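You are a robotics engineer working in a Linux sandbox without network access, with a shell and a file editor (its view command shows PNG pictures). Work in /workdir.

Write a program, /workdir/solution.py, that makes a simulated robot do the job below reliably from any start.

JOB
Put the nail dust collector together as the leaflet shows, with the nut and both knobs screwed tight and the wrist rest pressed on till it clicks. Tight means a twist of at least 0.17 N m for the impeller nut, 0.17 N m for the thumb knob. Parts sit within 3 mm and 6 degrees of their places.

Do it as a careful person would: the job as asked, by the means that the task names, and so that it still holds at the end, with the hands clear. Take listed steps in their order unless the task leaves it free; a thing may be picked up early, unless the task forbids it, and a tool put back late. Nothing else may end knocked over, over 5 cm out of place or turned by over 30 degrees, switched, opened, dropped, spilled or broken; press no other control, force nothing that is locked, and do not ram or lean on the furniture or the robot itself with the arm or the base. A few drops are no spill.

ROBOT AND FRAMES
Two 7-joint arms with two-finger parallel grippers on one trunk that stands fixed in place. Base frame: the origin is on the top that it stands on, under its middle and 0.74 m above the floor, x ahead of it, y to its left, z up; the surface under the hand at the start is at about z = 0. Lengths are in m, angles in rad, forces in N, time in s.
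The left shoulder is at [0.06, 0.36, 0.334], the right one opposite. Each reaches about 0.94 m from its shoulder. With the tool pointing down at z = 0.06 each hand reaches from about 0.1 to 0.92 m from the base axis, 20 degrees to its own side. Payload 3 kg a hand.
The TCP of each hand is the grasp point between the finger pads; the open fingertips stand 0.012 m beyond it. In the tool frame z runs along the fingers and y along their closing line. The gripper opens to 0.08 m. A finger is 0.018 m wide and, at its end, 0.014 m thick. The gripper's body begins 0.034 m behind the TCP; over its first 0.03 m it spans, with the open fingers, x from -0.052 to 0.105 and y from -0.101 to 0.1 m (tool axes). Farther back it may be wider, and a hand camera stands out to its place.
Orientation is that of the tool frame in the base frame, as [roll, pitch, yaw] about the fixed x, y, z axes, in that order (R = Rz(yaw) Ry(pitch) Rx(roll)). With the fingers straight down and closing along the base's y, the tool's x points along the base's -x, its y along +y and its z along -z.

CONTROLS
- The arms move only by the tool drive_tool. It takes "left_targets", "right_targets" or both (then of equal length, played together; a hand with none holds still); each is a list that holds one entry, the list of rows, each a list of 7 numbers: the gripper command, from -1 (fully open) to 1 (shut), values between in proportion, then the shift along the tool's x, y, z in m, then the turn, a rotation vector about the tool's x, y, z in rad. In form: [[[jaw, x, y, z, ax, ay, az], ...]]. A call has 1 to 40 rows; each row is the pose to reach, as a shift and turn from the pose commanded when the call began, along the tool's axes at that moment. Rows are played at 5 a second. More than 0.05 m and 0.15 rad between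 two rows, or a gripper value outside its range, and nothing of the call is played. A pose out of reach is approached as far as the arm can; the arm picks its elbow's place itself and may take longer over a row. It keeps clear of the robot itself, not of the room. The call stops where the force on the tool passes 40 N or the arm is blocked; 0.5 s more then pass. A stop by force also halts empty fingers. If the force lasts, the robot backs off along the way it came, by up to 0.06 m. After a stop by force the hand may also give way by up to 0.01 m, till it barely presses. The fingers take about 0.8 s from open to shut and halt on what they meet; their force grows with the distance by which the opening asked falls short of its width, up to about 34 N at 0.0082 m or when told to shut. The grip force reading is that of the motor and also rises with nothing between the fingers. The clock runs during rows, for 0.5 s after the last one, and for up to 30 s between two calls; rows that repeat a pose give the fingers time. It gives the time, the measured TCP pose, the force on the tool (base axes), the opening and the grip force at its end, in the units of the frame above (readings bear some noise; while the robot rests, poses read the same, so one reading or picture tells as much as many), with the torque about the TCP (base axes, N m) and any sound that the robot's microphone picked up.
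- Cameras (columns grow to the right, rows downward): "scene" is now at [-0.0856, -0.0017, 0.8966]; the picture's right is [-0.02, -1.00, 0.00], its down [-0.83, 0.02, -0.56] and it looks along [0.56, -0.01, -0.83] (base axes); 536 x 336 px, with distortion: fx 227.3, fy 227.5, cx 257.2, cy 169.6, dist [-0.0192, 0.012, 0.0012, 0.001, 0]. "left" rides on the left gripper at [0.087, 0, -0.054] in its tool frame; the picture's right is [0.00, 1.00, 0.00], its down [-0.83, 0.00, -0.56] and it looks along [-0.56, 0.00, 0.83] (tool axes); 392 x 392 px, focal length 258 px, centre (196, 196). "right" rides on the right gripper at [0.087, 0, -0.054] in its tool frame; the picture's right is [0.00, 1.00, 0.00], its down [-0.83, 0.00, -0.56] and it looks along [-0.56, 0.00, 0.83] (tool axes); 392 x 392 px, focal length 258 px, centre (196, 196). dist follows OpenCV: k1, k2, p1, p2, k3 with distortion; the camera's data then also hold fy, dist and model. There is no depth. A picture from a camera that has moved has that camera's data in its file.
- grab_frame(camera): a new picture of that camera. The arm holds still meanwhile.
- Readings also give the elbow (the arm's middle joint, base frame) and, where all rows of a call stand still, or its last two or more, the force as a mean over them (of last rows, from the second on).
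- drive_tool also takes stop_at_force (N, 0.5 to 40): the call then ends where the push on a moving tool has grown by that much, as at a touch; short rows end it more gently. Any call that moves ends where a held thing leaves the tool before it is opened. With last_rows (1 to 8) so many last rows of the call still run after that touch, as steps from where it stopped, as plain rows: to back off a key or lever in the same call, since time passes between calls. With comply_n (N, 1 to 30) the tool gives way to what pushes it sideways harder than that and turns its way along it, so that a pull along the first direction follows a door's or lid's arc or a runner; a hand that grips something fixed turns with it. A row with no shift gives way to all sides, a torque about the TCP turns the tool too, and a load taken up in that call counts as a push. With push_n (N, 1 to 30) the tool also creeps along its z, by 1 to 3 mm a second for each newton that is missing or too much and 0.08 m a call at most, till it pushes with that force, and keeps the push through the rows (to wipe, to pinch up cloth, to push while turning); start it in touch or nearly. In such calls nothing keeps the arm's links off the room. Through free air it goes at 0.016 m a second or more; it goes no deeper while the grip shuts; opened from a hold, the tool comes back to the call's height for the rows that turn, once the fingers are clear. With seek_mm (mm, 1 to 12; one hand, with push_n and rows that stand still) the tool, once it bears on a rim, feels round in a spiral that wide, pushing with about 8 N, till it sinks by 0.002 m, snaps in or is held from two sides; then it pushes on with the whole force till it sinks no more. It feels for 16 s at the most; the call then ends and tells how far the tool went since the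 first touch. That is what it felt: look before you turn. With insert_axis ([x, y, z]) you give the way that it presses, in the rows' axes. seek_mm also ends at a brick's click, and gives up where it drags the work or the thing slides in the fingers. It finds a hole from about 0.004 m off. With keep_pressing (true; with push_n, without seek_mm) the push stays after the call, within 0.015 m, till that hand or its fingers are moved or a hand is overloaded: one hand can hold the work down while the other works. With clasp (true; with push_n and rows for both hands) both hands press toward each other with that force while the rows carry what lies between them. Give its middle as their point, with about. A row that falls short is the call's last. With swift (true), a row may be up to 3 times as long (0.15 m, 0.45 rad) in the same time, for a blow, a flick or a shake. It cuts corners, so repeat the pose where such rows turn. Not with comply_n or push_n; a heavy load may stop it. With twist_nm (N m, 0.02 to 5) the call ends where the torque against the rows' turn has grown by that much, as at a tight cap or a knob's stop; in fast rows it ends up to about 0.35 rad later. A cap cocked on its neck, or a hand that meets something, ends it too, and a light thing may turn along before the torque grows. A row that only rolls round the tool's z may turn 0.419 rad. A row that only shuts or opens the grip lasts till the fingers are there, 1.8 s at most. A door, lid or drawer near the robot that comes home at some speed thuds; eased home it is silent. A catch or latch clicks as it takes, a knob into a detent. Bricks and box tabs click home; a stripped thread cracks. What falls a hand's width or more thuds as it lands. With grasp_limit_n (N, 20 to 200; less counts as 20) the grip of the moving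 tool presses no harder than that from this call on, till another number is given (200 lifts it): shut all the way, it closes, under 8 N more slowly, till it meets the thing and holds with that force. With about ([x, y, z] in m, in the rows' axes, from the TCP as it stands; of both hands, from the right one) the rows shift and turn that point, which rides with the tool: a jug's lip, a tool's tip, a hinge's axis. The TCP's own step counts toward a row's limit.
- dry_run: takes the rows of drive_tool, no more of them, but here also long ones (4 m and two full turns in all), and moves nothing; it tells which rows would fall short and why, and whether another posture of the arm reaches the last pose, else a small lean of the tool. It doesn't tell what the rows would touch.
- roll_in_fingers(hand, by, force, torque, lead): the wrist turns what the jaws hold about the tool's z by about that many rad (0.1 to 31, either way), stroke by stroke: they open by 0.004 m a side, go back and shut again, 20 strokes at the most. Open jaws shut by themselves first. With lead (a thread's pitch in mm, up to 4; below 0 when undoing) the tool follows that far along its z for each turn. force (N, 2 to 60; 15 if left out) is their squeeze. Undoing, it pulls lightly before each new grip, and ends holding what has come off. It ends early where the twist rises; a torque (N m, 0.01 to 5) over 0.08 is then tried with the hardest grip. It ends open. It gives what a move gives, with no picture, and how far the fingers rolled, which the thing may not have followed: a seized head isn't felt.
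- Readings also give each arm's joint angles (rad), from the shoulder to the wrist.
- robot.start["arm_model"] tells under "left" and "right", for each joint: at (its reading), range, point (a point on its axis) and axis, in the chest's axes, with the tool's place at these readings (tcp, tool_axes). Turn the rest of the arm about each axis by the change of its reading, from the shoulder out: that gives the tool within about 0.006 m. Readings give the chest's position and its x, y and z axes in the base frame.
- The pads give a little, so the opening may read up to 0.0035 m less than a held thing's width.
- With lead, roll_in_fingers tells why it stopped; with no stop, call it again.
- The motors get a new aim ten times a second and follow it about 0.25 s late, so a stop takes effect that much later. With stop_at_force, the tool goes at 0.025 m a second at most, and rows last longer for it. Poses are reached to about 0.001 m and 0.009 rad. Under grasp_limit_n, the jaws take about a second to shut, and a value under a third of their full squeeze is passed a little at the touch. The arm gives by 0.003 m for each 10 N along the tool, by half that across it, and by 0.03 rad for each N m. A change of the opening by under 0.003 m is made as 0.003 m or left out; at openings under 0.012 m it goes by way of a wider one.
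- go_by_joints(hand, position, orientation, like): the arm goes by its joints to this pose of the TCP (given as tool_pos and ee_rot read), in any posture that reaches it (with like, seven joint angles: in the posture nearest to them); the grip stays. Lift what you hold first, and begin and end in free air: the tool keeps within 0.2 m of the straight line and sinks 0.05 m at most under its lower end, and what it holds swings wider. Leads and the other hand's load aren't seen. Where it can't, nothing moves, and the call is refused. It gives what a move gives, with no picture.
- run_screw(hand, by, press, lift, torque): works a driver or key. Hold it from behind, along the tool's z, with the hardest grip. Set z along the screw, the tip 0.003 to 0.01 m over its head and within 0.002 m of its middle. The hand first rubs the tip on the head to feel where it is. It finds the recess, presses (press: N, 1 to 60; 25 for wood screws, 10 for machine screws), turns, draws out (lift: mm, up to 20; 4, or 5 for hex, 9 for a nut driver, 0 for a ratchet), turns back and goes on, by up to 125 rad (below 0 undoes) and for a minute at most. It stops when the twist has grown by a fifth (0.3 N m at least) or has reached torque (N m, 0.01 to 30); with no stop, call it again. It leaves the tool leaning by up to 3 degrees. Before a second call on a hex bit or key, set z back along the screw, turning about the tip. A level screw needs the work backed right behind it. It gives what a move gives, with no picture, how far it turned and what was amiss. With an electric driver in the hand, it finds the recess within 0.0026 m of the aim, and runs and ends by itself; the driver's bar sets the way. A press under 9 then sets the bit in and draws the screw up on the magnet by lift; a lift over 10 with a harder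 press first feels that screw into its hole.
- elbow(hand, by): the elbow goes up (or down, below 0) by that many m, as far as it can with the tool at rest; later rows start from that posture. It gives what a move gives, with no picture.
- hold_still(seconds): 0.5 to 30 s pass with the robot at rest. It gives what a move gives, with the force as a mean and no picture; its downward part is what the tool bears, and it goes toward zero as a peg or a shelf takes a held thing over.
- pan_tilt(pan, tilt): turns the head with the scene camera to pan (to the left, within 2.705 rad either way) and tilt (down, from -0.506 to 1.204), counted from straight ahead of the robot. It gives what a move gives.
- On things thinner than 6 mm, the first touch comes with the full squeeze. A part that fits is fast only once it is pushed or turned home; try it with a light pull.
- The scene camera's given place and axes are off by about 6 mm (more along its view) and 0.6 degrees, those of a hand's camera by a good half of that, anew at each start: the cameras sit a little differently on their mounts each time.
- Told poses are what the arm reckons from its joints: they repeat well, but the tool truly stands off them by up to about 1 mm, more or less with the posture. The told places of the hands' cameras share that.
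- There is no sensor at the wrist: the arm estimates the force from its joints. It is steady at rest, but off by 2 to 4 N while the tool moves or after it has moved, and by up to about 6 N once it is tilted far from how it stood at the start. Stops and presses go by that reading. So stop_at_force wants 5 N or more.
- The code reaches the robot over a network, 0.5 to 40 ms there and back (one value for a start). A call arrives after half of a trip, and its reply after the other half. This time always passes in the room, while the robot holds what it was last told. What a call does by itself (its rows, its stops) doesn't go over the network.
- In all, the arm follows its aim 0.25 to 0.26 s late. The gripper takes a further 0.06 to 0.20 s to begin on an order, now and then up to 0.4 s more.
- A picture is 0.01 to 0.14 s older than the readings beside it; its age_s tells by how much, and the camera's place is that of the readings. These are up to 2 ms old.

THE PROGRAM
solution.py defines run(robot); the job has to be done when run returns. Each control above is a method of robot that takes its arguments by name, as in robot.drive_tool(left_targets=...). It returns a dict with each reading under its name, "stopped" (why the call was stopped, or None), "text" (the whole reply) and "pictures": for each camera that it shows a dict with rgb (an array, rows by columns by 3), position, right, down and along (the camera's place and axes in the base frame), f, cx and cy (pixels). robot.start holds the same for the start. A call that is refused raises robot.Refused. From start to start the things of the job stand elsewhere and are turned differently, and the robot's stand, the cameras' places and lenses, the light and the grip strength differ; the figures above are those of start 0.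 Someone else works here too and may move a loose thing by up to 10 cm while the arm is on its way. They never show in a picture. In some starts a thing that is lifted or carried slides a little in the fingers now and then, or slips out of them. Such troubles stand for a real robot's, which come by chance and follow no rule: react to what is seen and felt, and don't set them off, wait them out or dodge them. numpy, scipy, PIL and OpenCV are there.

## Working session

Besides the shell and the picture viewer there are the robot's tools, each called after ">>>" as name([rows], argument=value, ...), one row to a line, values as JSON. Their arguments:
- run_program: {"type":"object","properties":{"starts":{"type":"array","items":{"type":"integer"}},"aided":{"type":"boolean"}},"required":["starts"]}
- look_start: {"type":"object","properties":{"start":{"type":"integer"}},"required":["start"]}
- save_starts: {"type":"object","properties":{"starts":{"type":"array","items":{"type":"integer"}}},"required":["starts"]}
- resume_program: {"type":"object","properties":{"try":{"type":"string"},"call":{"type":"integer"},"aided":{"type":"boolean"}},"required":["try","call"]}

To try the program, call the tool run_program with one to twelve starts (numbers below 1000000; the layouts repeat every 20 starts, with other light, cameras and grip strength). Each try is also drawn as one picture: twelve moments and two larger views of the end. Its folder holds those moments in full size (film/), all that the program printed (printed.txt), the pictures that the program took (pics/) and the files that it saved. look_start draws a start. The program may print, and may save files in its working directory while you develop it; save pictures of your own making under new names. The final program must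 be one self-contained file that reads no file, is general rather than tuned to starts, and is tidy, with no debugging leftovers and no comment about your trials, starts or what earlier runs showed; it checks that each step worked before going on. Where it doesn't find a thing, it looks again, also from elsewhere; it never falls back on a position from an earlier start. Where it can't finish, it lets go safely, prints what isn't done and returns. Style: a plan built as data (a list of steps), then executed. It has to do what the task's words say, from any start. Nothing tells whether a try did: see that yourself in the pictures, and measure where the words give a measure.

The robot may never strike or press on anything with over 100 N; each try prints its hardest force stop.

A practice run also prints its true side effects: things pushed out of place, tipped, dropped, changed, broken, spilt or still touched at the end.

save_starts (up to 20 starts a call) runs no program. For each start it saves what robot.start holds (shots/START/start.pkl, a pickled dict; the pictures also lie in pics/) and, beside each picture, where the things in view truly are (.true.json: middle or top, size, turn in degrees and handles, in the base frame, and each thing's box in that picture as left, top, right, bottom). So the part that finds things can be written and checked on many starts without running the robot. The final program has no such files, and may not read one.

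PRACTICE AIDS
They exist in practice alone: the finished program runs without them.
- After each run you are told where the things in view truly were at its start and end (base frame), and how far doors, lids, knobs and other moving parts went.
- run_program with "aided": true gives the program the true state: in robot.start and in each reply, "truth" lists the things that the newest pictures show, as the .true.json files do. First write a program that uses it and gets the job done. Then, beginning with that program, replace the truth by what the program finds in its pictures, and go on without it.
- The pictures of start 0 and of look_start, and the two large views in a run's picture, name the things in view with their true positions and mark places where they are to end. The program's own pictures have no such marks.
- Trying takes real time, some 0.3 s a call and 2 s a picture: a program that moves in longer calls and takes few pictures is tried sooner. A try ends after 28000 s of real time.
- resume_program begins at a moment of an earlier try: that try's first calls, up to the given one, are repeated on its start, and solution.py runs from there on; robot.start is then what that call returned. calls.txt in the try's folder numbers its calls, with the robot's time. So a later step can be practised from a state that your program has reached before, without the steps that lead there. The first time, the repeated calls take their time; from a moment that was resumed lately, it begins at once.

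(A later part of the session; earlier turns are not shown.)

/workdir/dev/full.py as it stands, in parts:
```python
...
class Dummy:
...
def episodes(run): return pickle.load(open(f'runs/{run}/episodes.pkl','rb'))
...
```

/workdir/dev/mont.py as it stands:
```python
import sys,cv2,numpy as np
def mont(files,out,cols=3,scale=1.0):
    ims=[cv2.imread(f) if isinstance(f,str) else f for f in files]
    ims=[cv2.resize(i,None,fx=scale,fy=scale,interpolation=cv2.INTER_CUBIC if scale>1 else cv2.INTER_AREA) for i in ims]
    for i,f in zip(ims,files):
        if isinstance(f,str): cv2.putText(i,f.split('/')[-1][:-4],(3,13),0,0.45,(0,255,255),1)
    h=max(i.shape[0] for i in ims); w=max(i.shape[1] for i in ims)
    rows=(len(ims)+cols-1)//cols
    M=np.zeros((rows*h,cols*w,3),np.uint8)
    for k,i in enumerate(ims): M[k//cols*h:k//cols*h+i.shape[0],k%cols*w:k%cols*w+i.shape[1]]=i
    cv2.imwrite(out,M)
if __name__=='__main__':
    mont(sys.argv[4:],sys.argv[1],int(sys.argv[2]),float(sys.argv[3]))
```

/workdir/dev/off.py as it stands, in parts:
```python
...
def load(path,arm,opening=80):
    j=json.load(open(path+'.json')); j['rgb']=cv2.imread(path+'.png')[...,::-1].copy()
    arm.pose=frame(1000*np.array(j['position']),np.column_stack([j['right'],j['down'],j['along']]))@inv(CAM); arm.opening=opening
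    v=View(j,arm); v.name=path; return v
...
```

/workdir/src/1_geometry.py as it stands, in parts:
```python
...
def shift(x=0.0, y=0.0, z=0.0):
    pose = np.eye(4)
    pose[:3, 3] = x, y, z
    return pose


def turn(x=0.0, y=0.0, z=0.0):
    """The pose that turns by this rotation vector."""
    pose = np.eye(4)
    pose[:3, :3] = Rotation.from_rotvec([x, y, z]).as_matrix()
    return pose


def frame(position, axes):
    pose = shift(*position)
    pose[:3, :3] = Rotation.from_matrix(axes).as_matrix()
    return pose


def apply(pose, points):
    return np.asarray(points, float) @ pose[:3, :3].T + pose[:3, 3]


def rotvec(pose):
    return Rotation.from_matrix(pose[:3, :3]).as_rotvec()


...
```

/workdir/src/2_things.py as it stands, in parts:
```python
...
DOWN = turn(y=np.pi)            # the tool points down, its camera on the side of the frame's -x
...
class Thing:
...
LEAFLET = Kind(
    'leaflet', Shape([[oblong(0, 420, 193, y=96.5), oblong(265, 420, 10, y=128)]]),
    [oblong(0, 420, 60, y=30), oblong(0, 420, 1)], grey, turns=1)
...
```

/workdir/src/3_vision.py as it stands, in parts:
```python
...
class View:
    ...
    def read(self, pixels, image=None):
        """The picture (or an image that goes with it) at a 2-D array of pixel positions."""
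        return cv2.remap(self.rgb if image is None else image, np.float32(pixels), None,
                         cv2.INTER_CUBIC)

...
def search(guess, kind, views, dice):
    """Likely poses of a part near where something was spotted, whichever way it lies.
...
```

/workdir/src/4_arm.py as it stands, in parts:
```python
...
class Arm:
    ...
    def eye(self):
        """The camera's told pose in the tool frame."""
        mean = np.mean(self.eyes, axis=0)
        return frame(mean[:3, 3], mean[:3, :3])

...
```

View /workdir/runs/029_start56/film.png

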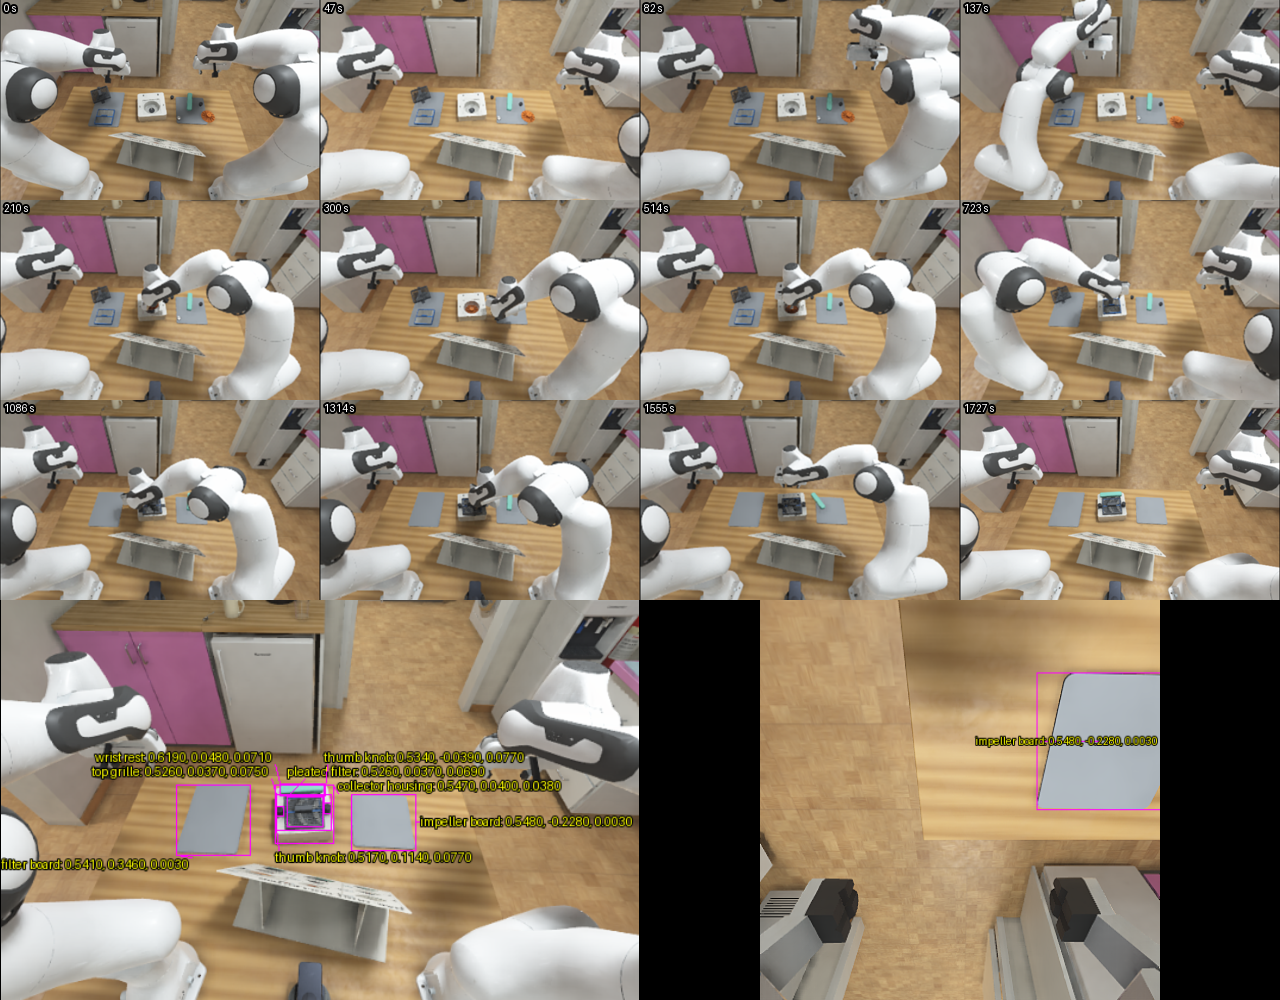

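```bash
cd /workdir; for s in 50 53 54 48 51 55 58; do echo == $s; grep -A1 "identify took" runs/029_start$s/log.txt | grep -v "^--" | paste - - | grep -v " t0.0)" | cut -c1-420; done; echo; python3 - <<'EOF'
exec(open('dev/full.py').read())
for run in ['029_start53']:
    last=None
    seen={}
    for e in episodes(run):
        for v in e['views']:
            seen[v['view']]=v
    for k in sorted(seen):
        for t in seen[k]['truth'] or []:
            if 'leaflet' in t['name'] and t['centre']!=last:
                print(k,t['centre'],t['yaw']); last=t['centre']
EOF
```

```text
== 50
[  92  119.9]   identify took 6.9s [22, 23, 24] truth [([0.321, -0.321, 0.016], -60.0, 7)]	[  92  119.9]  -> identify impeller(322.3 -320.0 5.6 h18.1 t7.2) mid[ 321.2 -320.6   15.5] sup0.85 sc690.53
== 53
[  93  123.5]   identify took 7.4s [22, 23, 24] truth [([0.429, -0.498, 0.015], 5.0, 7)]	[  93  123.5]  -> identify impeller(429.2 -497.2 5.5 h-142.9 t6.7) mid[ 429.1 -498.4   15.5] sup0.88 sc759.15
[ 375  690.0]   identify took 9.2s [74, 75, 76] truth [([0.602, 0.154, 0.021], 82.0, 0)]	[ 375  690.0]  -> identify None
== 54
[  94  119.9]   identify took 7.7s [22, 23, 24] truth [([0.526, -0.44, 0.016], -152.0, 7)]	[  94  119.9]  -> identify impeller(526.4 -438.1 5.8 h-122.5 t7.1) mid[ 526.5 -439.3   15.7] sup0.85 sc712.89
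== 48
[ 126  167.8]   identify took 7.3s [26, 27, 28] truth [([0.348, -0.422, 0.015], -177.0, 7)]	[ 126  167.8]  -> identify impeller(348.2 -421.0 5.0 h-115.1 t6.2) mid[ 348.1 -422.1   14.9] sup0.76 sc585.29
[ 459  806.9]   identify took 12.2s [86, 87, 88] truth [([0.426, -0.071, 0.038], 102.0, 0), ([0.405, -0.076, 0.026], 159.0, 0), ([0.405, -0.076, 0.069], -79.0, 0), ([0.405, -0.076, 0.075], 102.0, 0), ([0.405, -0.076, 0.043], -114.0, 0), ([0.535, -0.18, 0.014], -137.0, 180), ([0.456, -0.341, 0.02], 111.0, 0), ([0.502, -0.35, 0.017], 82.0, 0), ([0.176, -0.023, 0.133], 89.0, 0)]	[ 459  806.9]  -> identify knob(535.6 -18
== 51
[ 319  617.4]   identify took 8.0s [64, 65, 66] truth [([0.581, 0.377, 0.02], 9.0, 3)]	[ 319  617.4]  -> identify grille(580.5 376.7 4.8 h9.0 t3.6) mid[581.1 377.4  19.8] sup0.74 sc518.48
[ 556 1268.0]   identify took 6.0s [106, 107, 108] truth [([0.397, -0.216, 0.016], 119.0, 8)]	[ 556 1268.0]  -> identify wrist rest(398.7 -215.2 4.7 h118.6 t6.3) mid[ 397.4 -215.3   16.2] sup0.91 sc347.46
== 55
[ 555 1229.7]   identify took 6.3s [106, 107, 108] truth [([0.615, -0.374, 0.016], 112.0, 9)]	[ 555 1229.7]  -> identify wrist rest(612.5 -373.5 5.5 h112.7 t8.3) mid[ 614.2 -373.4   16.9] sup0.91 sc351.55
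== 58
[ 600 1310.3]   identify took 4.9s [116, 117, 118] truth [([0.627, -0.485, 0.016], 52.0, 5)]	[ 600 1310.3]  -> identify wrist rest(627.3 -484.3 4.8 h52.4 t4.1) mid[ 627.3 -485.1   16.3] sup0.88 sc328.08

1 [0.249, -0.167, 0.133] 86.0
96 [0.255, -0.158, 0.133] 87.0
```

```bash
cd /workdir; python3 dev/lg.py 029_start56 715 880 steps | cut -c1-330 | grep -v "shade" | head -70
```

```text
719 1475 -> pick load (-0.0 0.0 24.5 h0.0 t0.2) pinch 0 lean 0 bank 0 along 0.0
722 1478 SETBACK the wrist rest slipped out of the fingers
726 1482 carry_out wrist rest clicked on
755 1517 -> look_at_seat None
792 1564 -> identify wrist rest(611.3 -136.8 29.8 h-150.9 t147.4) sup0.62 sc177.07
792 1564 SETBACK there is no room to grip the wrist rest
796 1576 carry_out wrist rest clicked on
825 1610 -> look_at_seat None
863 1655 -> identify None
873 1669 -> identify wrist rest(615.1 -142.9 5.7 h29.2 t0.0) sup0.77 sc259.54
```

```bash
cd /workdir; grep -n "identify\|guesses\|-> survey\|carry_out" runs/029_start59/log.txt | tail -32 | cut -c1-330
```

```text
520:[ 509 1039.5] carry_out second knob tight
521:[ 509 1039.5] guesses knob 
534:[ 528 1060.6]  -> survey wrist rest[ 536. -246.   14.] 0.94; S[ 501. -381.   18.] 0.59; S[ 429. -175.   18.] 0.41; S[442.  71.  65.] 0.69; S[413. -92.  65.] 0.65
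539:[ 528 1060.6]  -> guesses [ 501. -381.   18.] 0.59; [442.  71.  65.] 0.69; [413. -92.  65.] 0.65; [ 429. -175.   18.] 0.41
553:[ 549 1088.7] identify nut or knob(501.1 -381.3 3.0 h0.0 t0.0) mid[ 501.1 -381.3   18. ] sup0.00 sc0.59 
555:[ 549 1088.7]   identify took 10.0s [101, 102, 103] truth [([0.451, -0.016, 0.038], 77.0, 0), ([0.43, -0.011, 0.026], -22.0, 0), ([0.429, -0.012, 0.069], -103.0, 0), ([0.429, -0.011, 0.075], -103.0, 0), ([0.43, -0.011, 0.043], -146.0, 0), ([0.447, 0.064, 0.077], -93.0, 0), ([0.478, -0.317, 0.018], -161.0, 90), ([0.536, -0.24
556:[ 549 1088.7]  -> identify None
569:[ 569 1120.8] identify nut or knob(442.4 71.0 50.0 h0.0 t0.0) mid[442.4  71.   65. ] sup0.00 sc0.69 
571:[ 569 1120.8]   identify took 13.5s [107, 108, 109] truth [([0.451, -0.016, 0.038], 77.0, 0), ([0.43, -0.011, 0.026], -22.0, 0), ([0.429, -0.012, 0.069], -103.0, 0), ([0.429, -0.011, 0.075], -103.0, 0), ([0.43, -0.011, 0.043], -146.0, 0), ([0.447, 0.064, 0.077], -93.0, 0), ([0.478, -0.317, 0.018], -161.0, 90), ([0.536, -0.24
572:[ 569 1120.8]  -> identify None
585:[ 589 1155.0] identify nut or knob(412.6 -91.8 50.0 h0.0 t0.0) mid[412.6 -91.8  65. ] sup0.00 sc0.65 
587:[ 589 1155.0]   identify took 12.9s [113, 114, 115] truth [([0.451, -0.016, 0.038], 77.0, 0), ([0.43, -0.011, 0.026], -22.0, 0), ([0.429, -0.012, 0.069], -103.0, 0), ([0.429, -0.011, 0.075], -103.0, 0), ([0.43, -0.011, 0.043], -146.0, 0), ([0.447, 0.064, 0.077], -93.0, 0), ([0.478, -0.317, 0.018], -161.0, 90), ([0.536, -0.24
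588:[ 589 1155.0]  -> identify None
593:[ 600 1176.8] identify nut or knob(428.9 -175.0 3.0 h0.0 t0.0) mid[ 428.9 -175.    18. ] sup0.00 sc0.41 
595:[ 600 1176.8]   identify took 12.3s [116, 117, 118] truth [([0.451, -0.016, 0.038], 77.0, 0), ([0.43, -0.011, 0.026], -22.0, 0), ([0.429, -0.012, 0.069], -103.0, 0), ([0.429, -0.011, 0.075], -103.0, 0), ([0.43, -0.011, 0.043], -146.0, 0), ([0.447, 0.064, 0.077], -93.0, 0), ([0.478, -0.317, 0.018], -161.0, 90), ([0.536, -0.24
596:[ 600 1176.8]  -> identify None
597:[ 600 1176.8] guesses knob 
612:[ 623 1212.2]  -> survey wrist rest[ 534. -246.   14.] 0.94; S[ 476. -312.   18.] 0.58; S[411. 114.  18.] 0.52; S[435.  78.  65.] 0.67; S[414. -85.  65.] 0.61
615:[ 623 1212.2]  -> guesses [ 476. -312.   18.] 0.58; [411. 114.  18.] 0.52; [435.  78.  65.] 0.67; [414. -85.  65.] 0.61
629:[ 644 1243.4] identify nut or knob(475.8 -311.5 3.0 h0.0 t0.0) mid[ 475.8 -311.5   18. ] sup0.00 sc0.58 
631:[ 644 1243.4]   identify took 9.3s [126, 127, 128] truth [([0.451, -0.016, 0.038], 77.0, 0), ([0.43, -0.011, 0.026], -22.0, 0), ([0.429, -0.012, 0.069], -103.0, 0), ([0.429, -0.011, 0.075], -103.0, 0), ([0.43, -0.011, 0.043], -146.0, 0), ([0.447, 0.064, 0.077], -93.0, 0), ([0.478, -0.317, 0.018], -161.0, 90), ([0.536, -0.246
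632:[ 644 1243.4]  -> identify knob(481.9 -330.0 18.0 h165.7 t89.7) mid[ 477.7 -317.6   18.1] sup0.77 sc232.48
659:[ 674 1289.1] identify nut or knob(496.4 -103.8 60.0 h-87.8 t0.0) mid[ 496.4 -103.8   75. ] sup0.00 sc0.00 
661:[ 674 1289.1]   identify took 10.8s [130, 131, 132] truth [([0.451, -0.016, 0.038], 77.0, 0), ([0.43, -0.011, 0.026], -22.0, 0), ([0.429, -0.012, 0.069], -103.0, 0), ([0.429, -0.011, 0.075], -103.0, 0), ([0.43, -0.011, 0.043], -146.0, 0), ([0.447, 0.064, 0.077], -93.0, 0), ([0.497, -0.103, 0.074], 170.0, 0), ([0.536, -0.246,
662:[ 674 1289.1]  -> identify knob(496.8 -103.4 59.9 h7.6 t0.0) mid[ 496.8 -103.4   73. ] sup0.70 sc145.78
712:[ 715 1513.5] carry_out wrist rest clicked on
713:[ 715 1513.5] guesses wrist rest 
725:[ 733 1530.5]  -> survey wrist rest[ 535. -248.   14.] 0.93
726:[ 733 1530.5]  -> guesses [ 535. -248.   14.] 0.93
739:[ 753 1558.3] identify wrist rest(534.6 -247.7 3.0 h90.0 t0.0) mid[ 534.6 -247.7   14.5] sup0.00 sc0.93 
740:[ 753 1558.3]   identify took 5.5s [144, 145, 146] truth [([0.536, -0.246, 0.017], -91.0, 0)]
741:[ 753 1558.3]  -> identify wrist rest(535.3 -245.9 5.6 h88.8 t0.0) mid[ 535.3 -245.9   17.1] sup0.87 sc325.40
```

```bash
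cd /workdir; grep -n "guesses\|identify " runs/029_start56/log.txt | tail -14 | cut -c1-250;  grep -n "guesses\|identify \|slipped" runs/029_start53/log.txt | sed -n 18,34p | cut -c1-250; python3 - <<'EOF'
exec(open('dev/full.py').read())
seen={}
for e in episodes('029_start53'):
    for v in e['views']: seen[v['view']]=v
print([(k,t['centre']) for k in sorted(seen) for t in seen[k]['truth'] or [] if 'leaflet' in t['name'] and 70<k<100])
EOF
ls runs/029_start53/pics | sed -n 86,104p | tr '\n' ' '
```

```text
696:[ 708 1459.8]  -> identify wrist rest(610.6 -224.6 5.8 h-7.6 t0.0) mid[ 610.6 -224.6   17.3] sup0.82 sc293.65
744:[ 755 1517.4] guesses wrist rest 
757:[ 773 1537.0]  -> guesses [ 595. -154.   45.] 0.41; [ 616. -143.   14.] 0.94; [ 596. -212.   45.] 0.37; [ 340. -129.   45.] 0.11
769:[ 792 1564.6] identify wrist rest(595.4 -154.3 33.5 h0.0 t0.0) mid[ 595.4 -154.3   45. ] sup0.00 sc0.41 
770:[ 792 1564.6]   identify took 7.0s [153, 154, 155] truth [([0.615, -0.142, 0.017], 29.0, 0)]
771:[ 792 1564.6]  -> identify wrist rest(611.3 -136.8 29.8 h-150.9 t147.4) mid[ 614.3 -142.2   20.1] sup0.62 sc177.07
803:[ 825 1610.3] guesses wrist rest 
816:[ 843 1628.7]  -> guesses [ 592. -159.   45.] 0.40; [ 617. -143.   14.] 0.93; [ 597. -206.   45.] 0.38
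829:[ 863 1655.7] identify wrist rest(592.2 -158.6 33.5 h0.0 t0.0) mid[ 592.2 -158.6   45. ] sup0.00 sc0.40 
830:[ 863 1655.7]   identify took 6.2s [168, 169, 170] truth [([0.615, -0.142, 0.017], 29.0, 0)]
831:[ 863 1655.7]  -> identify None
835:[ 873 1669.5] identify wrist rest(616.5 -143.3 3.0 h30.0 t0.0) mid[ 616.5 -143.3   14.5] sup0.00 sc0.93 
836:[ 873 1669.5]   identify took 6.0s [171, 172, 173] truth [([0.615, -0.142, 0.017], 29.0, 0)]
837:[ 873 1669.5]  -> identify wrist rest(615.1 -142.9 5.7 h29.2 t0.0) mid[ 615.1 -142.9   17.2] sup0.77 sc259.54
316:[ 323  615.8] identify grille(603.6 153.3 3.0 h85.0 t0.0) mid[603.6 153.3  18. ] sup0.00 sc0.42 
317:[ 323  615.8]   identify took 8.4s [64, 65, 66] truth [([0.604, 0.154, 0.021], 82.0, 0)]
318:[ 323  615.8]  -> identify grille(603.3 152.8 5.6 h-97.7 t0.0) mid[603.3 152.8  20.6] sup0.72 sc537.28
331:[ 334  638.4] SETBACK the grille slipped out of the fingers
336:[ 338  642.9] guesses grille 
348:[ 355  657.2]  -> guesses [586. 138.  45.] 0.06; [601. 155.  18.] 0.44; [ 467. -162.   65.] 0.41
361:[ 375  690.0] identify grille(585.5 138.1 30.0 h0.0 t0.0) mid[585.5 138.1  45. ] sup0.00 sc0.06 
362:[ 375  690.0]   identify took 9.2s [74, 75, 76] truth [([0.602, 0.154, 0.021], 82.0, 0)]
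363:[ 375  690.0]  -> identify None
367:[ 385  706.8] identify grille(600.9 155.0 3.0 h80.0 t0.0) mid[600.9 155.   18. ] sup0.00 sc0.44 
368:[ 385  706.8]   identify took 8.7s [77, 78, 79] truth [([0.602, 0.154, 0.021], 82.0, 0)]
369:[ 385  706.8]  -> identify grille(601.4 153.1 5.9 h-98.2 t0.0) mid[601.4 153.1  20.9] sup0.66 sc456.34
414:[ 419  754.0] guesses knob 
435:[ 437  775.9]  -> guesses [ 652. -303.   18.] 0.82; [ 556. -544.   18.] 0.77; [564. -43.  18.] 0.44; [463. -79.  65.] 0.63; [ 482. -285.   18.] 0.40
448:[ 457  805.3] identify nut or knob(651.6 -302.7 3.0 h0.0 t0.0) mid[ 651.6 -302.7   18. ] sup0.00 sc0.82 
450:[ 457  805.3]   identify took 10.1s [91, 92, 93] truth [([0.494, -0.155, 0.038], 98.0, 0), ([0.473, -0.157, 0.026], 155.0, 0), ([0.472, -0.158, 0.069], -82.0, 0), ([0.472, -0.158, 0.075], 97.0, 0), ([0.472, -0.158, 0.043], -166.0, 0), ([0.556, -0
451:[ 457  805.3]  -> identify knob(652.0 -302.1 -0.3 h64.4 t0.0) mid[ 652.  -302.1   12.8] sup0.78 sc175.70
[(71, [0.249, -0.167, 0.133]), (72, [0.249, -0.167, 0.133]), (73, [0.249, -0.167, 0.133]), (74, [0.249, -0.167, 0.133]), (75, [0.249, -0.167, 0.133]), (76, [0.249, -0.167, 0.133]), (77, [0.249, -0.167, 0.133]), (78, [0.249, -0.167, 0.133]), (79, [0.249, -0.167, 0.133]), (80, [0.249, -0.167, 0.133]), (81, [0.249, -0.167, 0.133]), (82, [0.249, -0.167, 0.133]), (83, [0.249, -0.167, 0.133]), (84, [0.249, -0.167, 0.133]), (85, [0.249, -0.167, 0.133]), (86, [0.249, -0.167, 0.133]), (88, [0.249, -0.167, 0.133]), (89, [0.249, -0.167, 0.133]), (90, [0.249, -0.167, 0.133]), (91, [0.249, -0.167, 0.133]), (92, [0.249, -0.167, 0.133]), (93, [0.249, -0.167, 0.133]), (94, [0.249, -0.167, 0.133]), (95, [0.249, -0.167, 0.133]), (96, [0.255, -0.158, 0.133]), (97, [0.255, -0.158, 0.133]), (98, [0.255, -0.158, 0.133]),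 (99, [0.255, -0.158, 0.133])]
211_right.png 236_right.json 236_right.png 239_right.json 239_right.png 243_right.json 243_right.png 250_left.json 250_left.png 257_right.json 257_right.png 260_right.json 260_right.png 267_left.json 267_left.png 270_left.json 270_left.png 274_left.json 274_left.png 
```

```bash
cd /workdir; grep -n "\[94\|\[95\|\[96\| 96\]\| 95\b" runs/029_start53/log.txt | head -5 | cut -c1-200; python3 dev/lg.py 029_start53 462 500 all | cut -c1-260
```

```text
156:[ 160  220.7]    drive r n6  (489.1 -355.0 95.2 h138.3 t0.1) f[-1.5, -0.4, 0.8] m[-0.18, -0.1, 0.02] w80.1 q5-7[-0.262, 0.374, -2.213]~-2.40 e36 
456:[ 461  818.5]   fit [94] knob(652.0 -302.1 -0.2 h64.4 t0.0) mid[ 652.  -302.1   12.9] sup0.68 sc49.39 truth [([0.556, -0.539, 0.014], 147.0, 0), ([0.652, -0.302, 0.014], 151.0, 0)]
469:[ 473  833.6]  -> check_load 95 +0.0 (0.1 0.0 26.6 h0.0 t0.3) sup0.74 trueoff [ 0.1 -0.3 -0.1]
470:[ 473  833.6]   fit [95] housing(471.9 -158.0 0.0 h97.6 t0.0) mid[ 493.7 -155.1   40. ] sup0.82 sc60.51 truth [([0.494, -0.155, 0.038], 98.0, 0)]
498:[ 502 1032.4]   fit [96, 97, 98] housing(470.7 -158.3 0.0 h98.4 t0.0) mid[ 492.4 -155.1   40. ] sup0.88 sc202.66 truth [([0.493, -0.155, 0.038], 98.0, 0)]
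462 819 drive r n2  (651.8 -301.0 66.5 h-85.5 t0.2) f[-0.4, -1.7, 1.1] m[0.06, -0.08, -0.14] w36.0 q5-7[0.157, 0.552, 1.485]~1.59 e24
463 821 drive r n5 F (652.2 -301.0 47.0 h-85.6 t0.2) f[-1.2, 1.8, -1.0] m[-0.14, -0.05, -0.06] w36.0 q5-7[0.168, 0.518, 1.477]~1.59 e25
464 822 drive r n3 F (652.5 -302.7 35.9 h-85.5 t0.3) f[-1.2, -0.1, 1.4] m[-0.03, -0.11, 0.01] w36.0 q5-7[0.164, 0.504, 1.48]~1.60 e26
465 823 drive r n2 F (651.9 -301.5 29.8 h-85.5 t0.2) f[0.0, -0.6, 1.2] m[0.0, 0.03, 0.19] w36.0 q5-7[0.168, 0.494, 1.48]~1.60 e26
466 824 drive r n2 F (651.7 -302.4 26.5 h-85.5 t0.3) f[0.8, 0.4, -0.2] m[-0.06, 0.26, -0.04] w36.0 q5-7[0.178, 0.487, 1.468]~1.58 e26
467 825 drive r n2  (651.7 -302.4 26.4 h-85.5 t0.3) f[0.7, 0.2, -0.3] m[-0.05, 0.24, -0.04] w23.8 q5-7[0.178, 0.487, 1.468]~1.58 e26
468 826 drive r n2  (651.2 -302.3 56.4 h-85.5 t0.2) f[0.1, 0.1, 0.9] m[-0.05, 0.01, -0.03] w23.8 q5-7[0.166, 0.534, 1.477]~1.58 e25
468 826 -> pick load (0.1 0.0 26.6 h0.0 t0.3) pinch 0 lean 0 bank 0 along -0.0
468 826 insert right first knob tight
470 827 drive r n3  (651.7 -302.2 110.4 h-85.5 t0.3) f[-0.3, 0.0, -0.5] m[-0.19, -0.02, -0.06] w23.8 q5-7[0.138, 0.632, 1.496]~1.58 e23
471 832 drive r n20  (478.6 -101.0 120.5 h67.1 t0.1) f[0.2, -0.7, 0.5] m[-0.05, 0.03, -0.1] w23.8 q5-7[-0.169, 0.504, -0.497]~-0.62 e28
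472 833 drive r n3  (460.7 -80.5 121.4 h82.6 t0.4) f[-0.4, 0.4, -0.1] m[0.06, -0.04, -0.1] w23.8 q5-7[-0.201, 0.511, -0.686]~-0.82 e31
473 833 -> check_load 95 +0.0 (0.1 0.0 26.6 h0.0 t0.3) sup0.74 trueoff [ 0.1 -0.3 -0.1]
473 833 fit [95] housing(471.9 -158.0 0.0 h97.6 t0.0) mid[ 493.7 -155.1   40. ] sup0.82 sc60.51 truth [([0.494, -0.155, 0.038], 98.0, 0)]
474 834 drive r n3 F (461.0 -80.1 113.4 h82.6 t0.4) f[-0.9, -0.2, 0.4] m[-0.01, -0.06, 0.08] w23.8 q5-7[-0.222, 0.494, -0.672]~-0.82 e34
475 835 drive r n2 F (461.5 -81.5 109.2 h82.6 t0.4) f[-1.6, 0.9, -0.1] m[-0.14, -0.11, -0.07] w23.8 q5-7[-0.232, 0.483, -0.665]~-0.83 e35
476 836 drive r n1 F (461.7 -80.3 106.0 h82.6 t0.4) f[-1.8, 1.7, 0.6] m[-0.14, -0.06, 0.07] w23.8 q5-7[-0.241, 0.476, -0.658]~-0.82 e36
477 837 drive r n1 F (461.4 -81.7 103.9 h82.6 t0.4) f[-0.9, 1.4, 0.5] m[-0.09, 0.09, -0.03] w23.8 q5-7[-0.244, 0.471, -0.656]~-0.83 e36
478 838 drive r n1 F (461.6 -80.5 103.0 h82.6 t0.2) f[0.3, 0.3, 0.5] m[-0.07, 0.25, -0.03] w23.8 q5-7[-0.234, 0.469, -0.667]~-0.84 e38
479 839 drive r n11 F (461.7 -81.0 96.6 h82.6 t0.2) f[-0.7, -1.1, 1.2] m[0.09, -0.05, 0.08] w23.8 q5-7[-0.25, 0.454, -0.658]~-0.84 e39 stopped in row 6 (right): TOUCH
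480 840 drive r n2  (461.8 -80.3 96.4 h82.6 t0.2) f[-0.4, -1.5, 1.0] m[0.09, 0.02, 0.08] w31.8 q5-7[-0.251, 0.456, -0.654]~-0.84 e39
480 840 -> insert knob after 12 calls, off [-0.    0.07  0.01] grip 33.6
481 841 drive r n1 F (461.8 -80.3 96.5 h82.6 t0.2) f[-0.5, -1.5, 1.2] m[0.1, 0.02, 0.09] w31.8 q5-7[-0.251, 0.456, -0.654]~-0.84 e39
482 849 roll_ r n0 {'by': 12, 'force': 15, 'torque': 0.2, 'lead': 1.0} (461.3 -82.6 96.0 h-100.9 t0.4) f[-2.1, -1.5, 0.2] m[0.05, -0.17, -0.05] w24.1 q5-7[0.387, 0.468, 2.093]~-3.91 e62 the right upper arm leant on something, up to 13 N | stops so far: 1 | s
483 850 drive r n2  (461.4 -82.2 94.6 h-101.0 t0.3) f[-1.4, -0.2, 0.3] m[0.16, 0.07, -0.13] w24.1 q5-7[0.396, 0.476, 2.086]~-3.92 e63 stops so far: 1
484 900 roll_ r n0 {'by': 12, 'force': 15, 'torque': 0.2, 'lead': 1.0} (461.5 -81.3 92.5 h-69.0 t0.3) f[0.3, -1.3, -0.4] m[0.12, -0.05, 0.0] w38.1 q5-7[0.222, 0.44, 1.651]~1.80 e32 stops so far: 1 | fingers rolled: 12.008 | strokes: 5
485 901 drive r n2  (461.4 -81.2 92.5 h-69.0 t0.5) f[-1.1, 0.0, 0.1] m[-0.05, -0.23, 0.0] w38.1 q5-7[0.202, 0.435, 1.672]~1.82 e33 stops so far: 1
486 905 roll_ r n0 {'by': 12, 'force': 15, 'torque': 0.2, 'lead': 1.0} (461.6 -81.2 92.4 h-102.2 t0.3) f[-0.2, -0.8, 1.5] m[0.07, 0.02, -0.13] w24.1 q5-7[0.422, 0.464, 2.093]~-3.88 e67 the right upper arm leant on something, up to 10 N | stops so far: 2 | st
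487 907 drive r n2  (461.6 -81.0 91.1 h-102.3 t0.2) f[-1.6, -1.0, 1.1] m[0.05, -0.05, 0.08] w23.8 q5-7[0.429, 0.469, 2.087]~-3.89 e68 stops so far: 2
488 956 roll_ r n0 {'by': 12, 'force': 15, 'torque': 0.2, 'lead': 1.0} (461.2 -81.5 88.3 h-69.8 t0.5) f[-1.1, 0.4, -0.2] m[-0.15, -0.13, -0.05] w38.1 q5-7[0.23, 0.417, 1.662]~1.83 e35 stops so far: 2 | fingers rolled: 12.008 | strokes: 5
489 957 drive r n2  (461.2 -81.5 91.4 h-69.8 t0.1) f[-1.2, -0.3, -0.1] m[-0.16, -0.18, -0.08] w38.1 q5-7[0.23, 0.435, 1.66]~1.82 e34 stops so far: 2
490 1006 roll_ r n0 {'by': 12, 'force': 15, 'torque': 0.2, 'lead': 1.0} (459.9 -82.4 88.8 h-48.0 t0.8) f[-1.1, -0.4, -0.8] m[0.06, -0.18, 0.12] w38.1 q5-7[0.417, 0.473, 1.145]~1.43 e63 the right upper arm leant on something, up to 6 N | stops so far: 2 | fing
491 1020 roll_ r n0 {'by': 1, 'force': 60, 'torque': 0.4} (459.7 -82.1 88.6 h-54.4 t0.6) f[-0.7, -1.1, -1.0] m[0.1, -0.1, -0.05] w37.4 q5-7[0.417, 0.463, 1.255]~1.54 e62 stops so far: 2 | fingers rolled: 0.506 | strokes: 2 | stopped: the twist at the wrist ro
491 1020 look_at_seat right first knob tight
492 1022 drive r n3  (459.2 -82.4 128.6 h-54.4 t0.6) f[-1.9, 0.1, 0.2] m[-0.1, -0.23, 0.0] w37.4 q5-7[0.278, 0.539, 1.356]~1.55 e45 stops so far: 2
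493 1023 drive r n2  (459.2 -82.4 128.5 h-54.4 t0.6) f[-1.8, 0.0, 0.2] m[-0.09, -0.22, -0.01] w80.1 q5-7[0.278, 0.539, 1.356]~1.55 e45 stops so far: 2
493 1023 sight right
495 1026 drive r n7  (461.8 -80.6 145.8 h-10.3 t0.0) f[0.8, 0.5, 0.4] m[-0.07, -0.05, -0.23] w80.1 q5-7[0.161, 0.565, 0.674]~0.79 e28 stops so far: 2
498 1029 drive r n13  (462.0 -80.5 144.9 h79.9 t0.2) f[-1.6, -1.8, 0.0] m[0.1, -0.14, -0.01] w80.1 q5-7[0.084, 0.562, -0.846]~-0.78 e15 stops so far: 2
```

```bash
cd /workdir; grep -c "leant" runs/0[12]*/log.txt | grep -v ":0"; grep -h "leant" runs/0[12]*/log.txt | cut -c1-330 | head -30; grep -h -o "| [a-z][^|]*" runs/029*/log.txt | sed 's/[0-9.-]\+/N/g' | sort | uniq -c | sort -rn | head -30; ls runs/029_start53 runs/029_start53/film; sed -n 478,492p runs/029_start53/calls.txt | cut -c1-250
```

```text
runs/020_start6/log.txt:1
runs/027_start13/log.txt:1
runs/029_start53/log.txt:3
[ 479 1025.3]    roll_ r n0 {'by': 12, 'force': 15, 'torque': 0.2, 'lead': 1.0} (534.8 -82.5 93.2 h-40.1 t0.7) f[0.5, -2.0, 0.6] m[0.16, -0.06, -0.04] w37.8 q5-7[0.255, 0.543, 1.045]~1.21 e39 the right upper arm leant on something, up to 5 N | fingers rolled: 12.008 | strokes: 5
[1408 1953.4]    drive r n8  (470.3 20.0 96.7 h-31.2 t26.1) f[0.2, 0.1, 1.5] m[-0.19, 0.2, -0.06] w48.0 q5-7[-0.126, 0.977, 1.468]~1.57 e57 the right upper arm leant on something, up to 4 N
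[ 482  849.2]    roll_ r n0 {'by': 12, 'force': 15, 'torque': 0.2, 'lead': 1.0} (461.3 -82.6 96.0 h-100.9 t0.4) f[-2.1, -1.5, 0.2] m[0.05, -0.17, -0.05] w24.1 q5-7[0.387, 0.468, 2.093]~-3.91 e62 the right upper arm leant on something, up to 13 N | stops so far: 1 | stopped: the arm was blocked; the commanded pose is now the meas
[ 486  905.9]    roll_ r n0 {'by': 12, 'force': 15, 'torque': 0.2, 'lead': 1.0} (461.6 -81.2 92.4 h-102.2 t0.3) f[-0.2, -0.8, 1.5] m[0.07, 0.02, -0.13] w24.1 q5-7[0.422, 0.464, 2.093]~-3.88 e67 the right upper arm leant on something, up to 10 N | stops so far: 2 | stopped: the arm was blocked; the commanded pose is now the measu
[ 490 1006.1]    roll_ r n0 {'by': 12, 'force': 15, 'torque': 0.2, 'lead': 1.0} (459.9 -82.4 88.8 h-48.0 t0.8) f[-1.1, -0.4, -0.8] m[0.06, -0.18, 0.12] w38.1 q5-7[0.417, 0.473, 1.145]~1.43 e63 the right upper arm leant on something, up to 6 N | stops so far: 2 | fingers rolled: 9.268 | strokes: 5 | stopped: the twist at the wris
    169 | next supN scN tN Ns truth [([N, N, N], N, N)]
    118 | strokes: N
    108 | next supN scN tN Ns truth []
     75 | next [] Ns truth [([N, N, N], N, N)]
     63 | strokes: N 
     63 | stopped: the twist at the wrist rose to the torque asked for
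     23 | next supN scN tN Ns truth [([N, N, N], N, N), ([N, N, N], N, N)]
     23 | next [] Ns truth [([N, N, N], N, N), ([N, N, N], N, N)]
     11 | fingers rolled: N 
      4 | stopped in row N (right hand): the force on the tool changed by as much as was asked; the commanded pose now lies on the row's line, as far along as the tool got
      3 | stops so far: N 
      2 | stopped: the arm was blocked; the commanded pose is now the measured one 
      1 | stops so far: N
      1 | stopped in row N (left hand): the held thing left the tool; the commanded pose is now the measured one
runs/029_start53:
calls.txt
episodes.pkl
film
film.png
log.txt
pics
printed.txt
solution.py

runs/029_start53/film:
00_0s.png
01_48s.png
02_75s.png
03_124s.png
04_160s.png
05_240s.png
06_405s.png
07_583s.png
08_721s.png
09_1021s.png
10_1257s.png
11_1405s.png
478 838.0 s drive_tool
479 839.8 s drive_tool
480 840.9 s drive_tool
481 841.7 s drive_tool
482 849.2 s roll_in_fingers
483 850.6 s drive_tool
484 900.4 s roll_in_fingers
485 901.4 s drive_tool
486 905.9 s roll_in_fingers
487 907.3 s drive_tool
488 956.9 s roll_in_fingers
489 957.9 s drive_tool
490 1006.1 s roll_in_fingers
491 1020.9 s roll_in_fingers
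492 1022.1 s drive_tool
```

View /workdir/runs/029_start53/film.png

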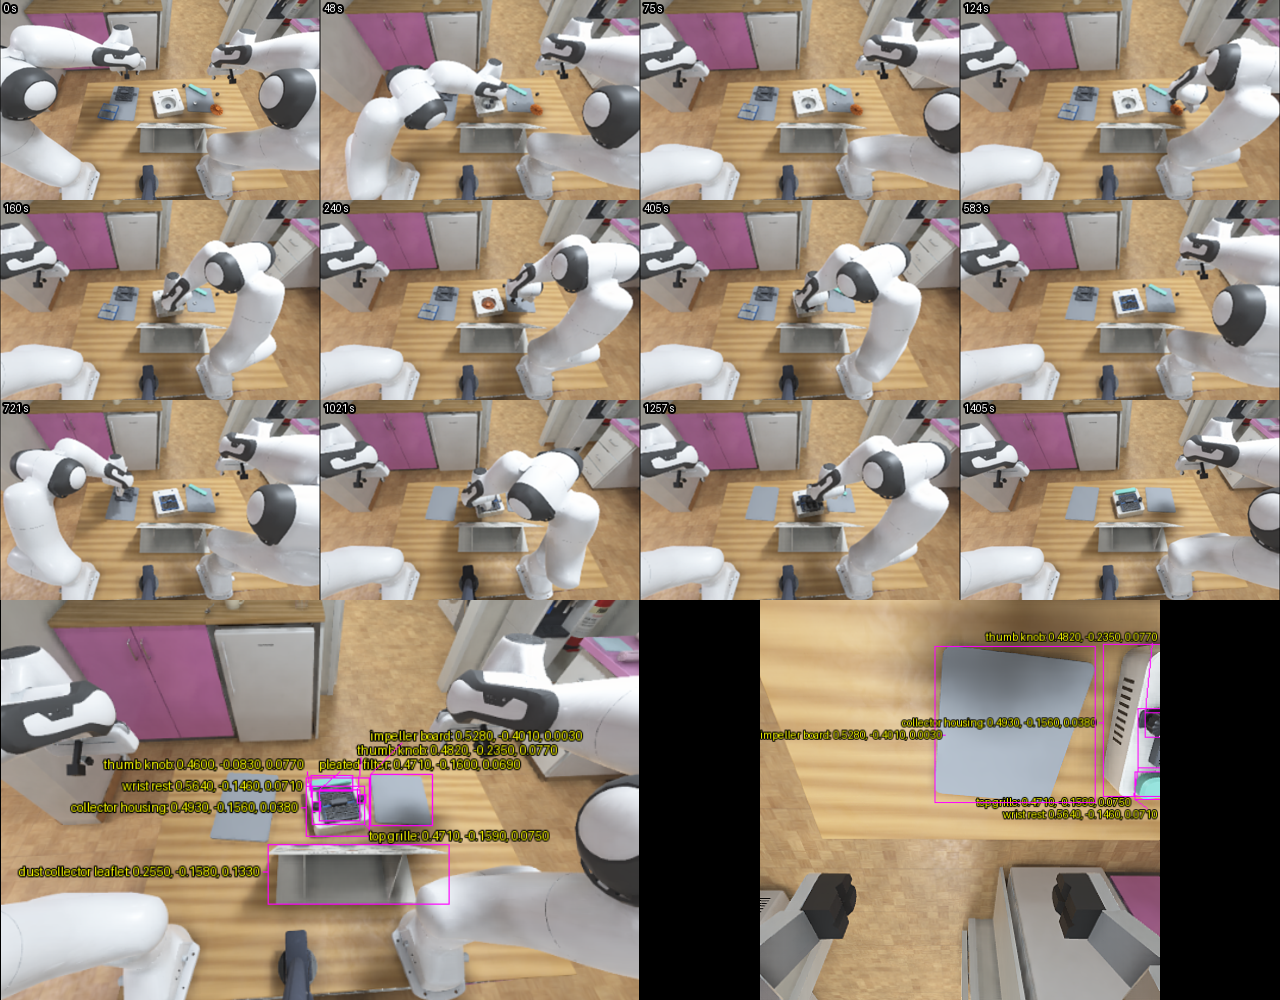

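```bash
cd /workdir; cat > dev/k1.py <<'EOF'
exec(open('dev/full.py').read())
import re
from scipy.optimize import least_squares
M=Dummy.start['arm_model']; CH=np.array(Dummy.start['chest position'])
def fk(side,q):
    m=M[side]; T=np.eye(4); out=[]
    for p,a,at,x in zip(m['point'],m['axis'],m['at'],q):
        p=1000*(np.array(p)+CH); out.append((apply(T,p),T[:3,:3]@a))
        T=T@shift(*p)@turn(*np.array(a)*(x-at))@shift(*-p)
    tool=frame(1000*(np.array(m['tcp'])+CH),np.array(m['tool_axes']).T)
    return T@tool,out
def solve(side,pose,q57,q0):
    def f(x):
        T=fk(side,[*x,*q57])[0]; d=inv(pose)@T
        return np.r_[d[:3,3],300*rotvec(d)]
    r=least_squares(f,q0); return r.x,norm(r.fun)
if __name__=='__main__':
    print({k:np.round(v,3).tolist() for k,v in M['right'].items()})
    for s in range(20):
        for f in glob.glob(f'shots/{s}/pics/*scene*.true.json'):
            j=json.load(open(f)); j=j if isinstance(j,list) else j.get('things',j)
            for t in j:
                if 'leaflet' in t['name']:
                    c=1000*np.array(t['centre']); L=Thing(LEAFLET,shift(c[0],c[1],0)@turn(z=np.radians(t['yaw']))@shift(y=-96.5))
                    P_=apply(L.pose,LEAFLET.shape.points); hi=P_[P_[:,2]>200]
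                    print(s,c,t['yaw'],'right',norm(hi[:,:2]-[60,-360],axis=1).min().round(),'left',norm(hi[:,:2]-[60,360],axis=1).min().round(), 'low', norm(P_[:,:2]-[60,-360],axis=1).min().round())
    for run in ['029_start53','020_start6','027_start13']:
        for l in open(f'runs/{run}/log.txt'):
            m=re.search(r'(drive|roll_) r .*\((\S+) (\S+) (\S+) h(\S+) t(\S+)\).*q5-7(\[.*?\])',l)
            if m and ('leant' in l or (m[1]=='roll_')) and float(m[6])<2:
                pose=shift(*map(float,m.groups()[1:4]))@turn(z=np.radians(float(m[5])))@DOWN
                q,e=solve('right',pose,eval(m[7]),[0.4,0.1,0.1,2.0]); print(run,l[:14],m.groups()[1:5],q,round(e,1),m[7],'LEANT' if 'leant' in l else '')
EOF
python3 dev/k1.py
```

```text
Traceback (most recent call last):
  File "/workdir/dev/k1.py", line 18, in <module>
    print({k:np.round(v,3).tolist() for k,v in M['right'].items()})
             ~~~~~~~~^^^^^
numpy._core._exceptions._UFuncOutputCastingError: Cannot cast ufunc 'multiply' output from dtype('float64') to dtype('bool') with casting rule 'same_kind'
```

```bash
cd /workdir; sed -i "s/print({k:np.round(v,3).tolist() for k,v in M\['right'\].items()})/print(M['right'])/" dev/k1.py; python3 dev/k1.py 2>&1 | cut -c1-900
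```

```text
{'at': [0.10105, -0.35657, 0.12689, 2.42967, 0.05044, 1.0664, 0.19478], 'range': [[-2.86234, 2.86234], [-1.72788, 1.72788], [-2.86234, 2.86234], [0.10472, 3.03687], [-2.86234, 2.86234], [-0.57596, 3.12414], [-3.64774, 2.07694]], 'point': [[0.06, -0.36, 0.0], [0.06, -0.36, 0.0], [-0.0497, -0.3711, 0.2962], [0.0255, -0.353, 0.3247], [0.3935, -0.2758, 0.2113], [0.3935, -0.2758, 0.2113], [0.4798, -0.2587, 0.1043]], 'axis': [[0.0, 0.0, 1.0], [-0.1008, 0.9949, 0.0], [-0.3473, -0.0352, 0.9371], [-0.2181, 0.9749, -0.0442], [0.8587, 0.1702, -0.4833], [-0.1944, 0.9809, 0.0], [-0.0001, 0.0, -1.0]], 'slides': [False, False, False, False, False, False, False], 'tcp': [0.4798, -0.2587, 0.0043], 'tool_axes': [[-1.0, -0.0009, 0.0001], [-0.0009, 1.0, 0.0], [-0.0001, 0.0, -1.0]]}
0 [238. -96. 133.] 86.0 right 127.0 left 281.0 low 91.0
1 [236. -42. 133.] 95.0 right 178.0 left 224.0 low 140.0
2 [ 252. -117.  133.] 82.0 right 120.0 left 313.0 low 83.0
3 [ 247. -147.  133.] 91.0 right 140.0 left 326.0 low 94.0
5 [248.  -5. 133.] 90.0 right 200.0 left 207.0 low 171.0
7 [188. -44. 133.] 90.0 right 131.0 left 209.0 low 111.0
9 [188. -68. 133.] 96.0 right 126.0 left 231.0 low 91.0
12 [209.  37. 133.] 90.0 right 211.0 left 150.0 low 194.0
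13 [ 249. -167.  133.] 86.0 right 125.0 left 349.0 low 79.0
14 [242.  51. 133.] 99.0 right 256.0 left 148.0 low 223.0
15 [ 263. -102.  133.] 92.0 right 166.0 left 292.0 low 122.0
16 [233.  -5. 133.] 79.0 right 179.0 left 221.0 low 172.0
19 [192.  44. 133.] 81.0 right 210.0 left 152.0 low 210.0
029_start53 [ 193  304.3]  ('472.6', '-158.0', '56.3', '-80.7') [ 0.82  0.35 -0.3   2.5 ] 1.0 [0.328, 0.319, 1.63] 
029_start53 [ 195  354.5]  ('472.6', '-158.1', '54.1', '-48.8') [ 0.79  0.35 -0.28  2.5 ] 0.4 [0.314, 0.311, 1.08] 
029_start53 [ 197  404.8]  ('472.2', '-158.2', '52.3', '-16.7') [ 0.66  0.35 -0.17  2.51] 0.7 [0.201, 0.29, 0.602] 
029_start53 [ 199  429.8]  ('472.2', '-157.8', '51.7', '43.2') [0.39 0.34 0.05 2.52] 1.2 [-0.065, 0.279, -0.251] 
029_start53 [ 200  445.5]  ('472.2', '-157.9', '51.5', '-13.3') [ 0.55  0.35 -0.07  2.52] 1.7 [0.086, 0.278, 0.63] 
029_start53 [ 482  849.2]  ('461.3', '-82.6', '96.0', '-100.9') [ 1.22  0.33 -0.56  2.42] 0.7 [0.387, 0.468, 2.093] LEANT
029_start53 [ 484  900.4]  ('461.5', '-81.3', '92.5', '-69.0') [ 0.96  0.3  -0.32  2.43] 0.5 [0.222, 0.44, 1.651] 
029_start53 [ 486  905.9]  ('461.6', '-81.2', '92.4', '-102.2') [ 1.24  0.35 -0.58  2.42] 1.0 [0.422, 0.464, 2.093] LEANT
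029_start53 [ 488  956.9]  ('461.2', '-81.5', '88.3', '-69.8') [ 0.95  0.31 -0.31  2.43] 1.9 [0.23, 0.417, 1.662] 
029_start53 [ 490 1006.1]  ('459.9', '-82.4', '88.8', '-48.0') [ 1.22  0.35 -0.57  2.42] 3.1 [0.417, 0.473, 1.145] LEANT
029_start53 [ 491 1020.9]  ('459.7', '-82.1', '88.6', '-54.4') [ 1.21  0.35 -0.56  2.42] 1.8 [0.417, 0.463, 1.255] 
029_start53 [ 565 1155.4]  ('482.0', '-235.1', '94.3', '-79.1') [ 0.47  0.18 -0.17  2.6 ] 1.1 [0.082, 0.363, 1.613] 
029_start53 [ 567 1206.0]  ('482.1', '-235.3', '92.5', '-47.0') [ 0.36  0.19 -0.06  2.6 ] 1.8 [0.035, 0.351, 1.082] 
029_start53 [ 569 1256.6]  ('482.2', '-235.2', '90.8', '-14.5') [0.29 0.19 0.   2.59] 2.0 [0.005, 0.365, 0.531] 
029_start53 [ 571 1273.1]  ('481.9', '-235.5', '90.8', '-120.0') [ 1.11  0.27 -0.74  2.58] 0.9 [0.487, 0.401, 2.03] 
029_start53 [ 572 1293.7]  ('481.8', '-235.2', '90.5', '-81.8') [ 0.95  0.24 -0.6   2.58] 0.3 [0.368, 0.384, 1.45] 
020_start6 [ 235  428.0]  ('537.0', '-159.4', '56.0', '-86.8') [ 0.79  0.46 -0.35  2.3 ] 2.6 [0.368, 0.435, 1.655] 
020_start6 [ 237  479.2]  ('537.2', '-159.6', '53.1', '-54.7') [ 0.66  0.45 -0.22  2.31] 1.8 [0.251, 0.393, 1.18] 
020_start6 [ 239  529.9]  ('536.7', '-159.3', '51.9', '-22.5') [ 0.49  0.44 -0.08  2.32] 2.4 [0.093, 0.37, 0.726] 
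020_start6 [ 241  554.0]  ('537.0', '-158.8', '51.6', '54.5') [0.19 0.45 0.18 2.31] 0.6 [-0.206, 0.389, -0.407] 
020_start6 [ 242  560.6]  ('537.2', '-159.5', '51.3', '-3.2') [ 0.41  0.44 -0.01  2.32] 1.2 [0.016, 0.375, 0.44] 
020_start6 [ 477  975.1]  ('534.6', '-81.8', '94.8', '-71.6') [ 0.81  0.41 -0.27  2.22] 2.3 [0.216, 0.522, 1.627] 
020_start6 [ 479 1025.3]  ('534.8', '-82.5', '93.2', '-40.1') [ 0.86  0.43 -0.32  2.21] 2.0 [0.255, 0.543, 1.045] LEANT
020_start6 [ 481 1076.2]  ('533.7', '-82.3', '90.9', '-7.9') [ 0.74  0.42 -0.2   2.21] 3.2 [0.157, 0.538, 0.559] 
020_start6 [ 483 1100.9]  ('533.2', '-82.1', '90.5', '60.7') [0.5  0.41 0.03 2.22] 0.5 [-0.024, 0.515, -0.511] 
020_start6 [ 484 1113.5]  ('533.6', '-82.3', '90.3', '49.9') [0.53 0.41 0.   2.22] 0.1 [-0.002, 0.513, -0.339] 
020_start6 [ 571 1283.6]  ('537.1', '-236.9', '94.6', '-86.1') [ 0.76  0.32 -0.47  2.41] 2.4 [0.321, 0.475, 1.525] 
020_start6 [ 573 1334.2]  ('536.8', '-236.9', '92.0', '-53.7') [ 0.6   0.31 -0.32  2.41] 2.8 [0.216, 0.457, 1.037] 
020_start6 [ 575 1384.8]  ('536.5', '-237.2', '90.6', '-21.8') [ 0.53  0.3  -0.25  2.42] 0.9 [0.18, 0.429, 0.503] 
020_start6 [ 577 1409.4]  ('536.6', '-237.2', '89.9', '32.3') [ 0.29  0.29 -0.04  2.42] 0.3 [0.026, 0.424, -0.33] 
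020_start6 [ 578 1422.2]  ('536.7', '-237.1', '89.8', '26.2') [ 0.31  0.3  -0.05  2.42] 0.7 [0.037, 0.422, -0.23] 
```

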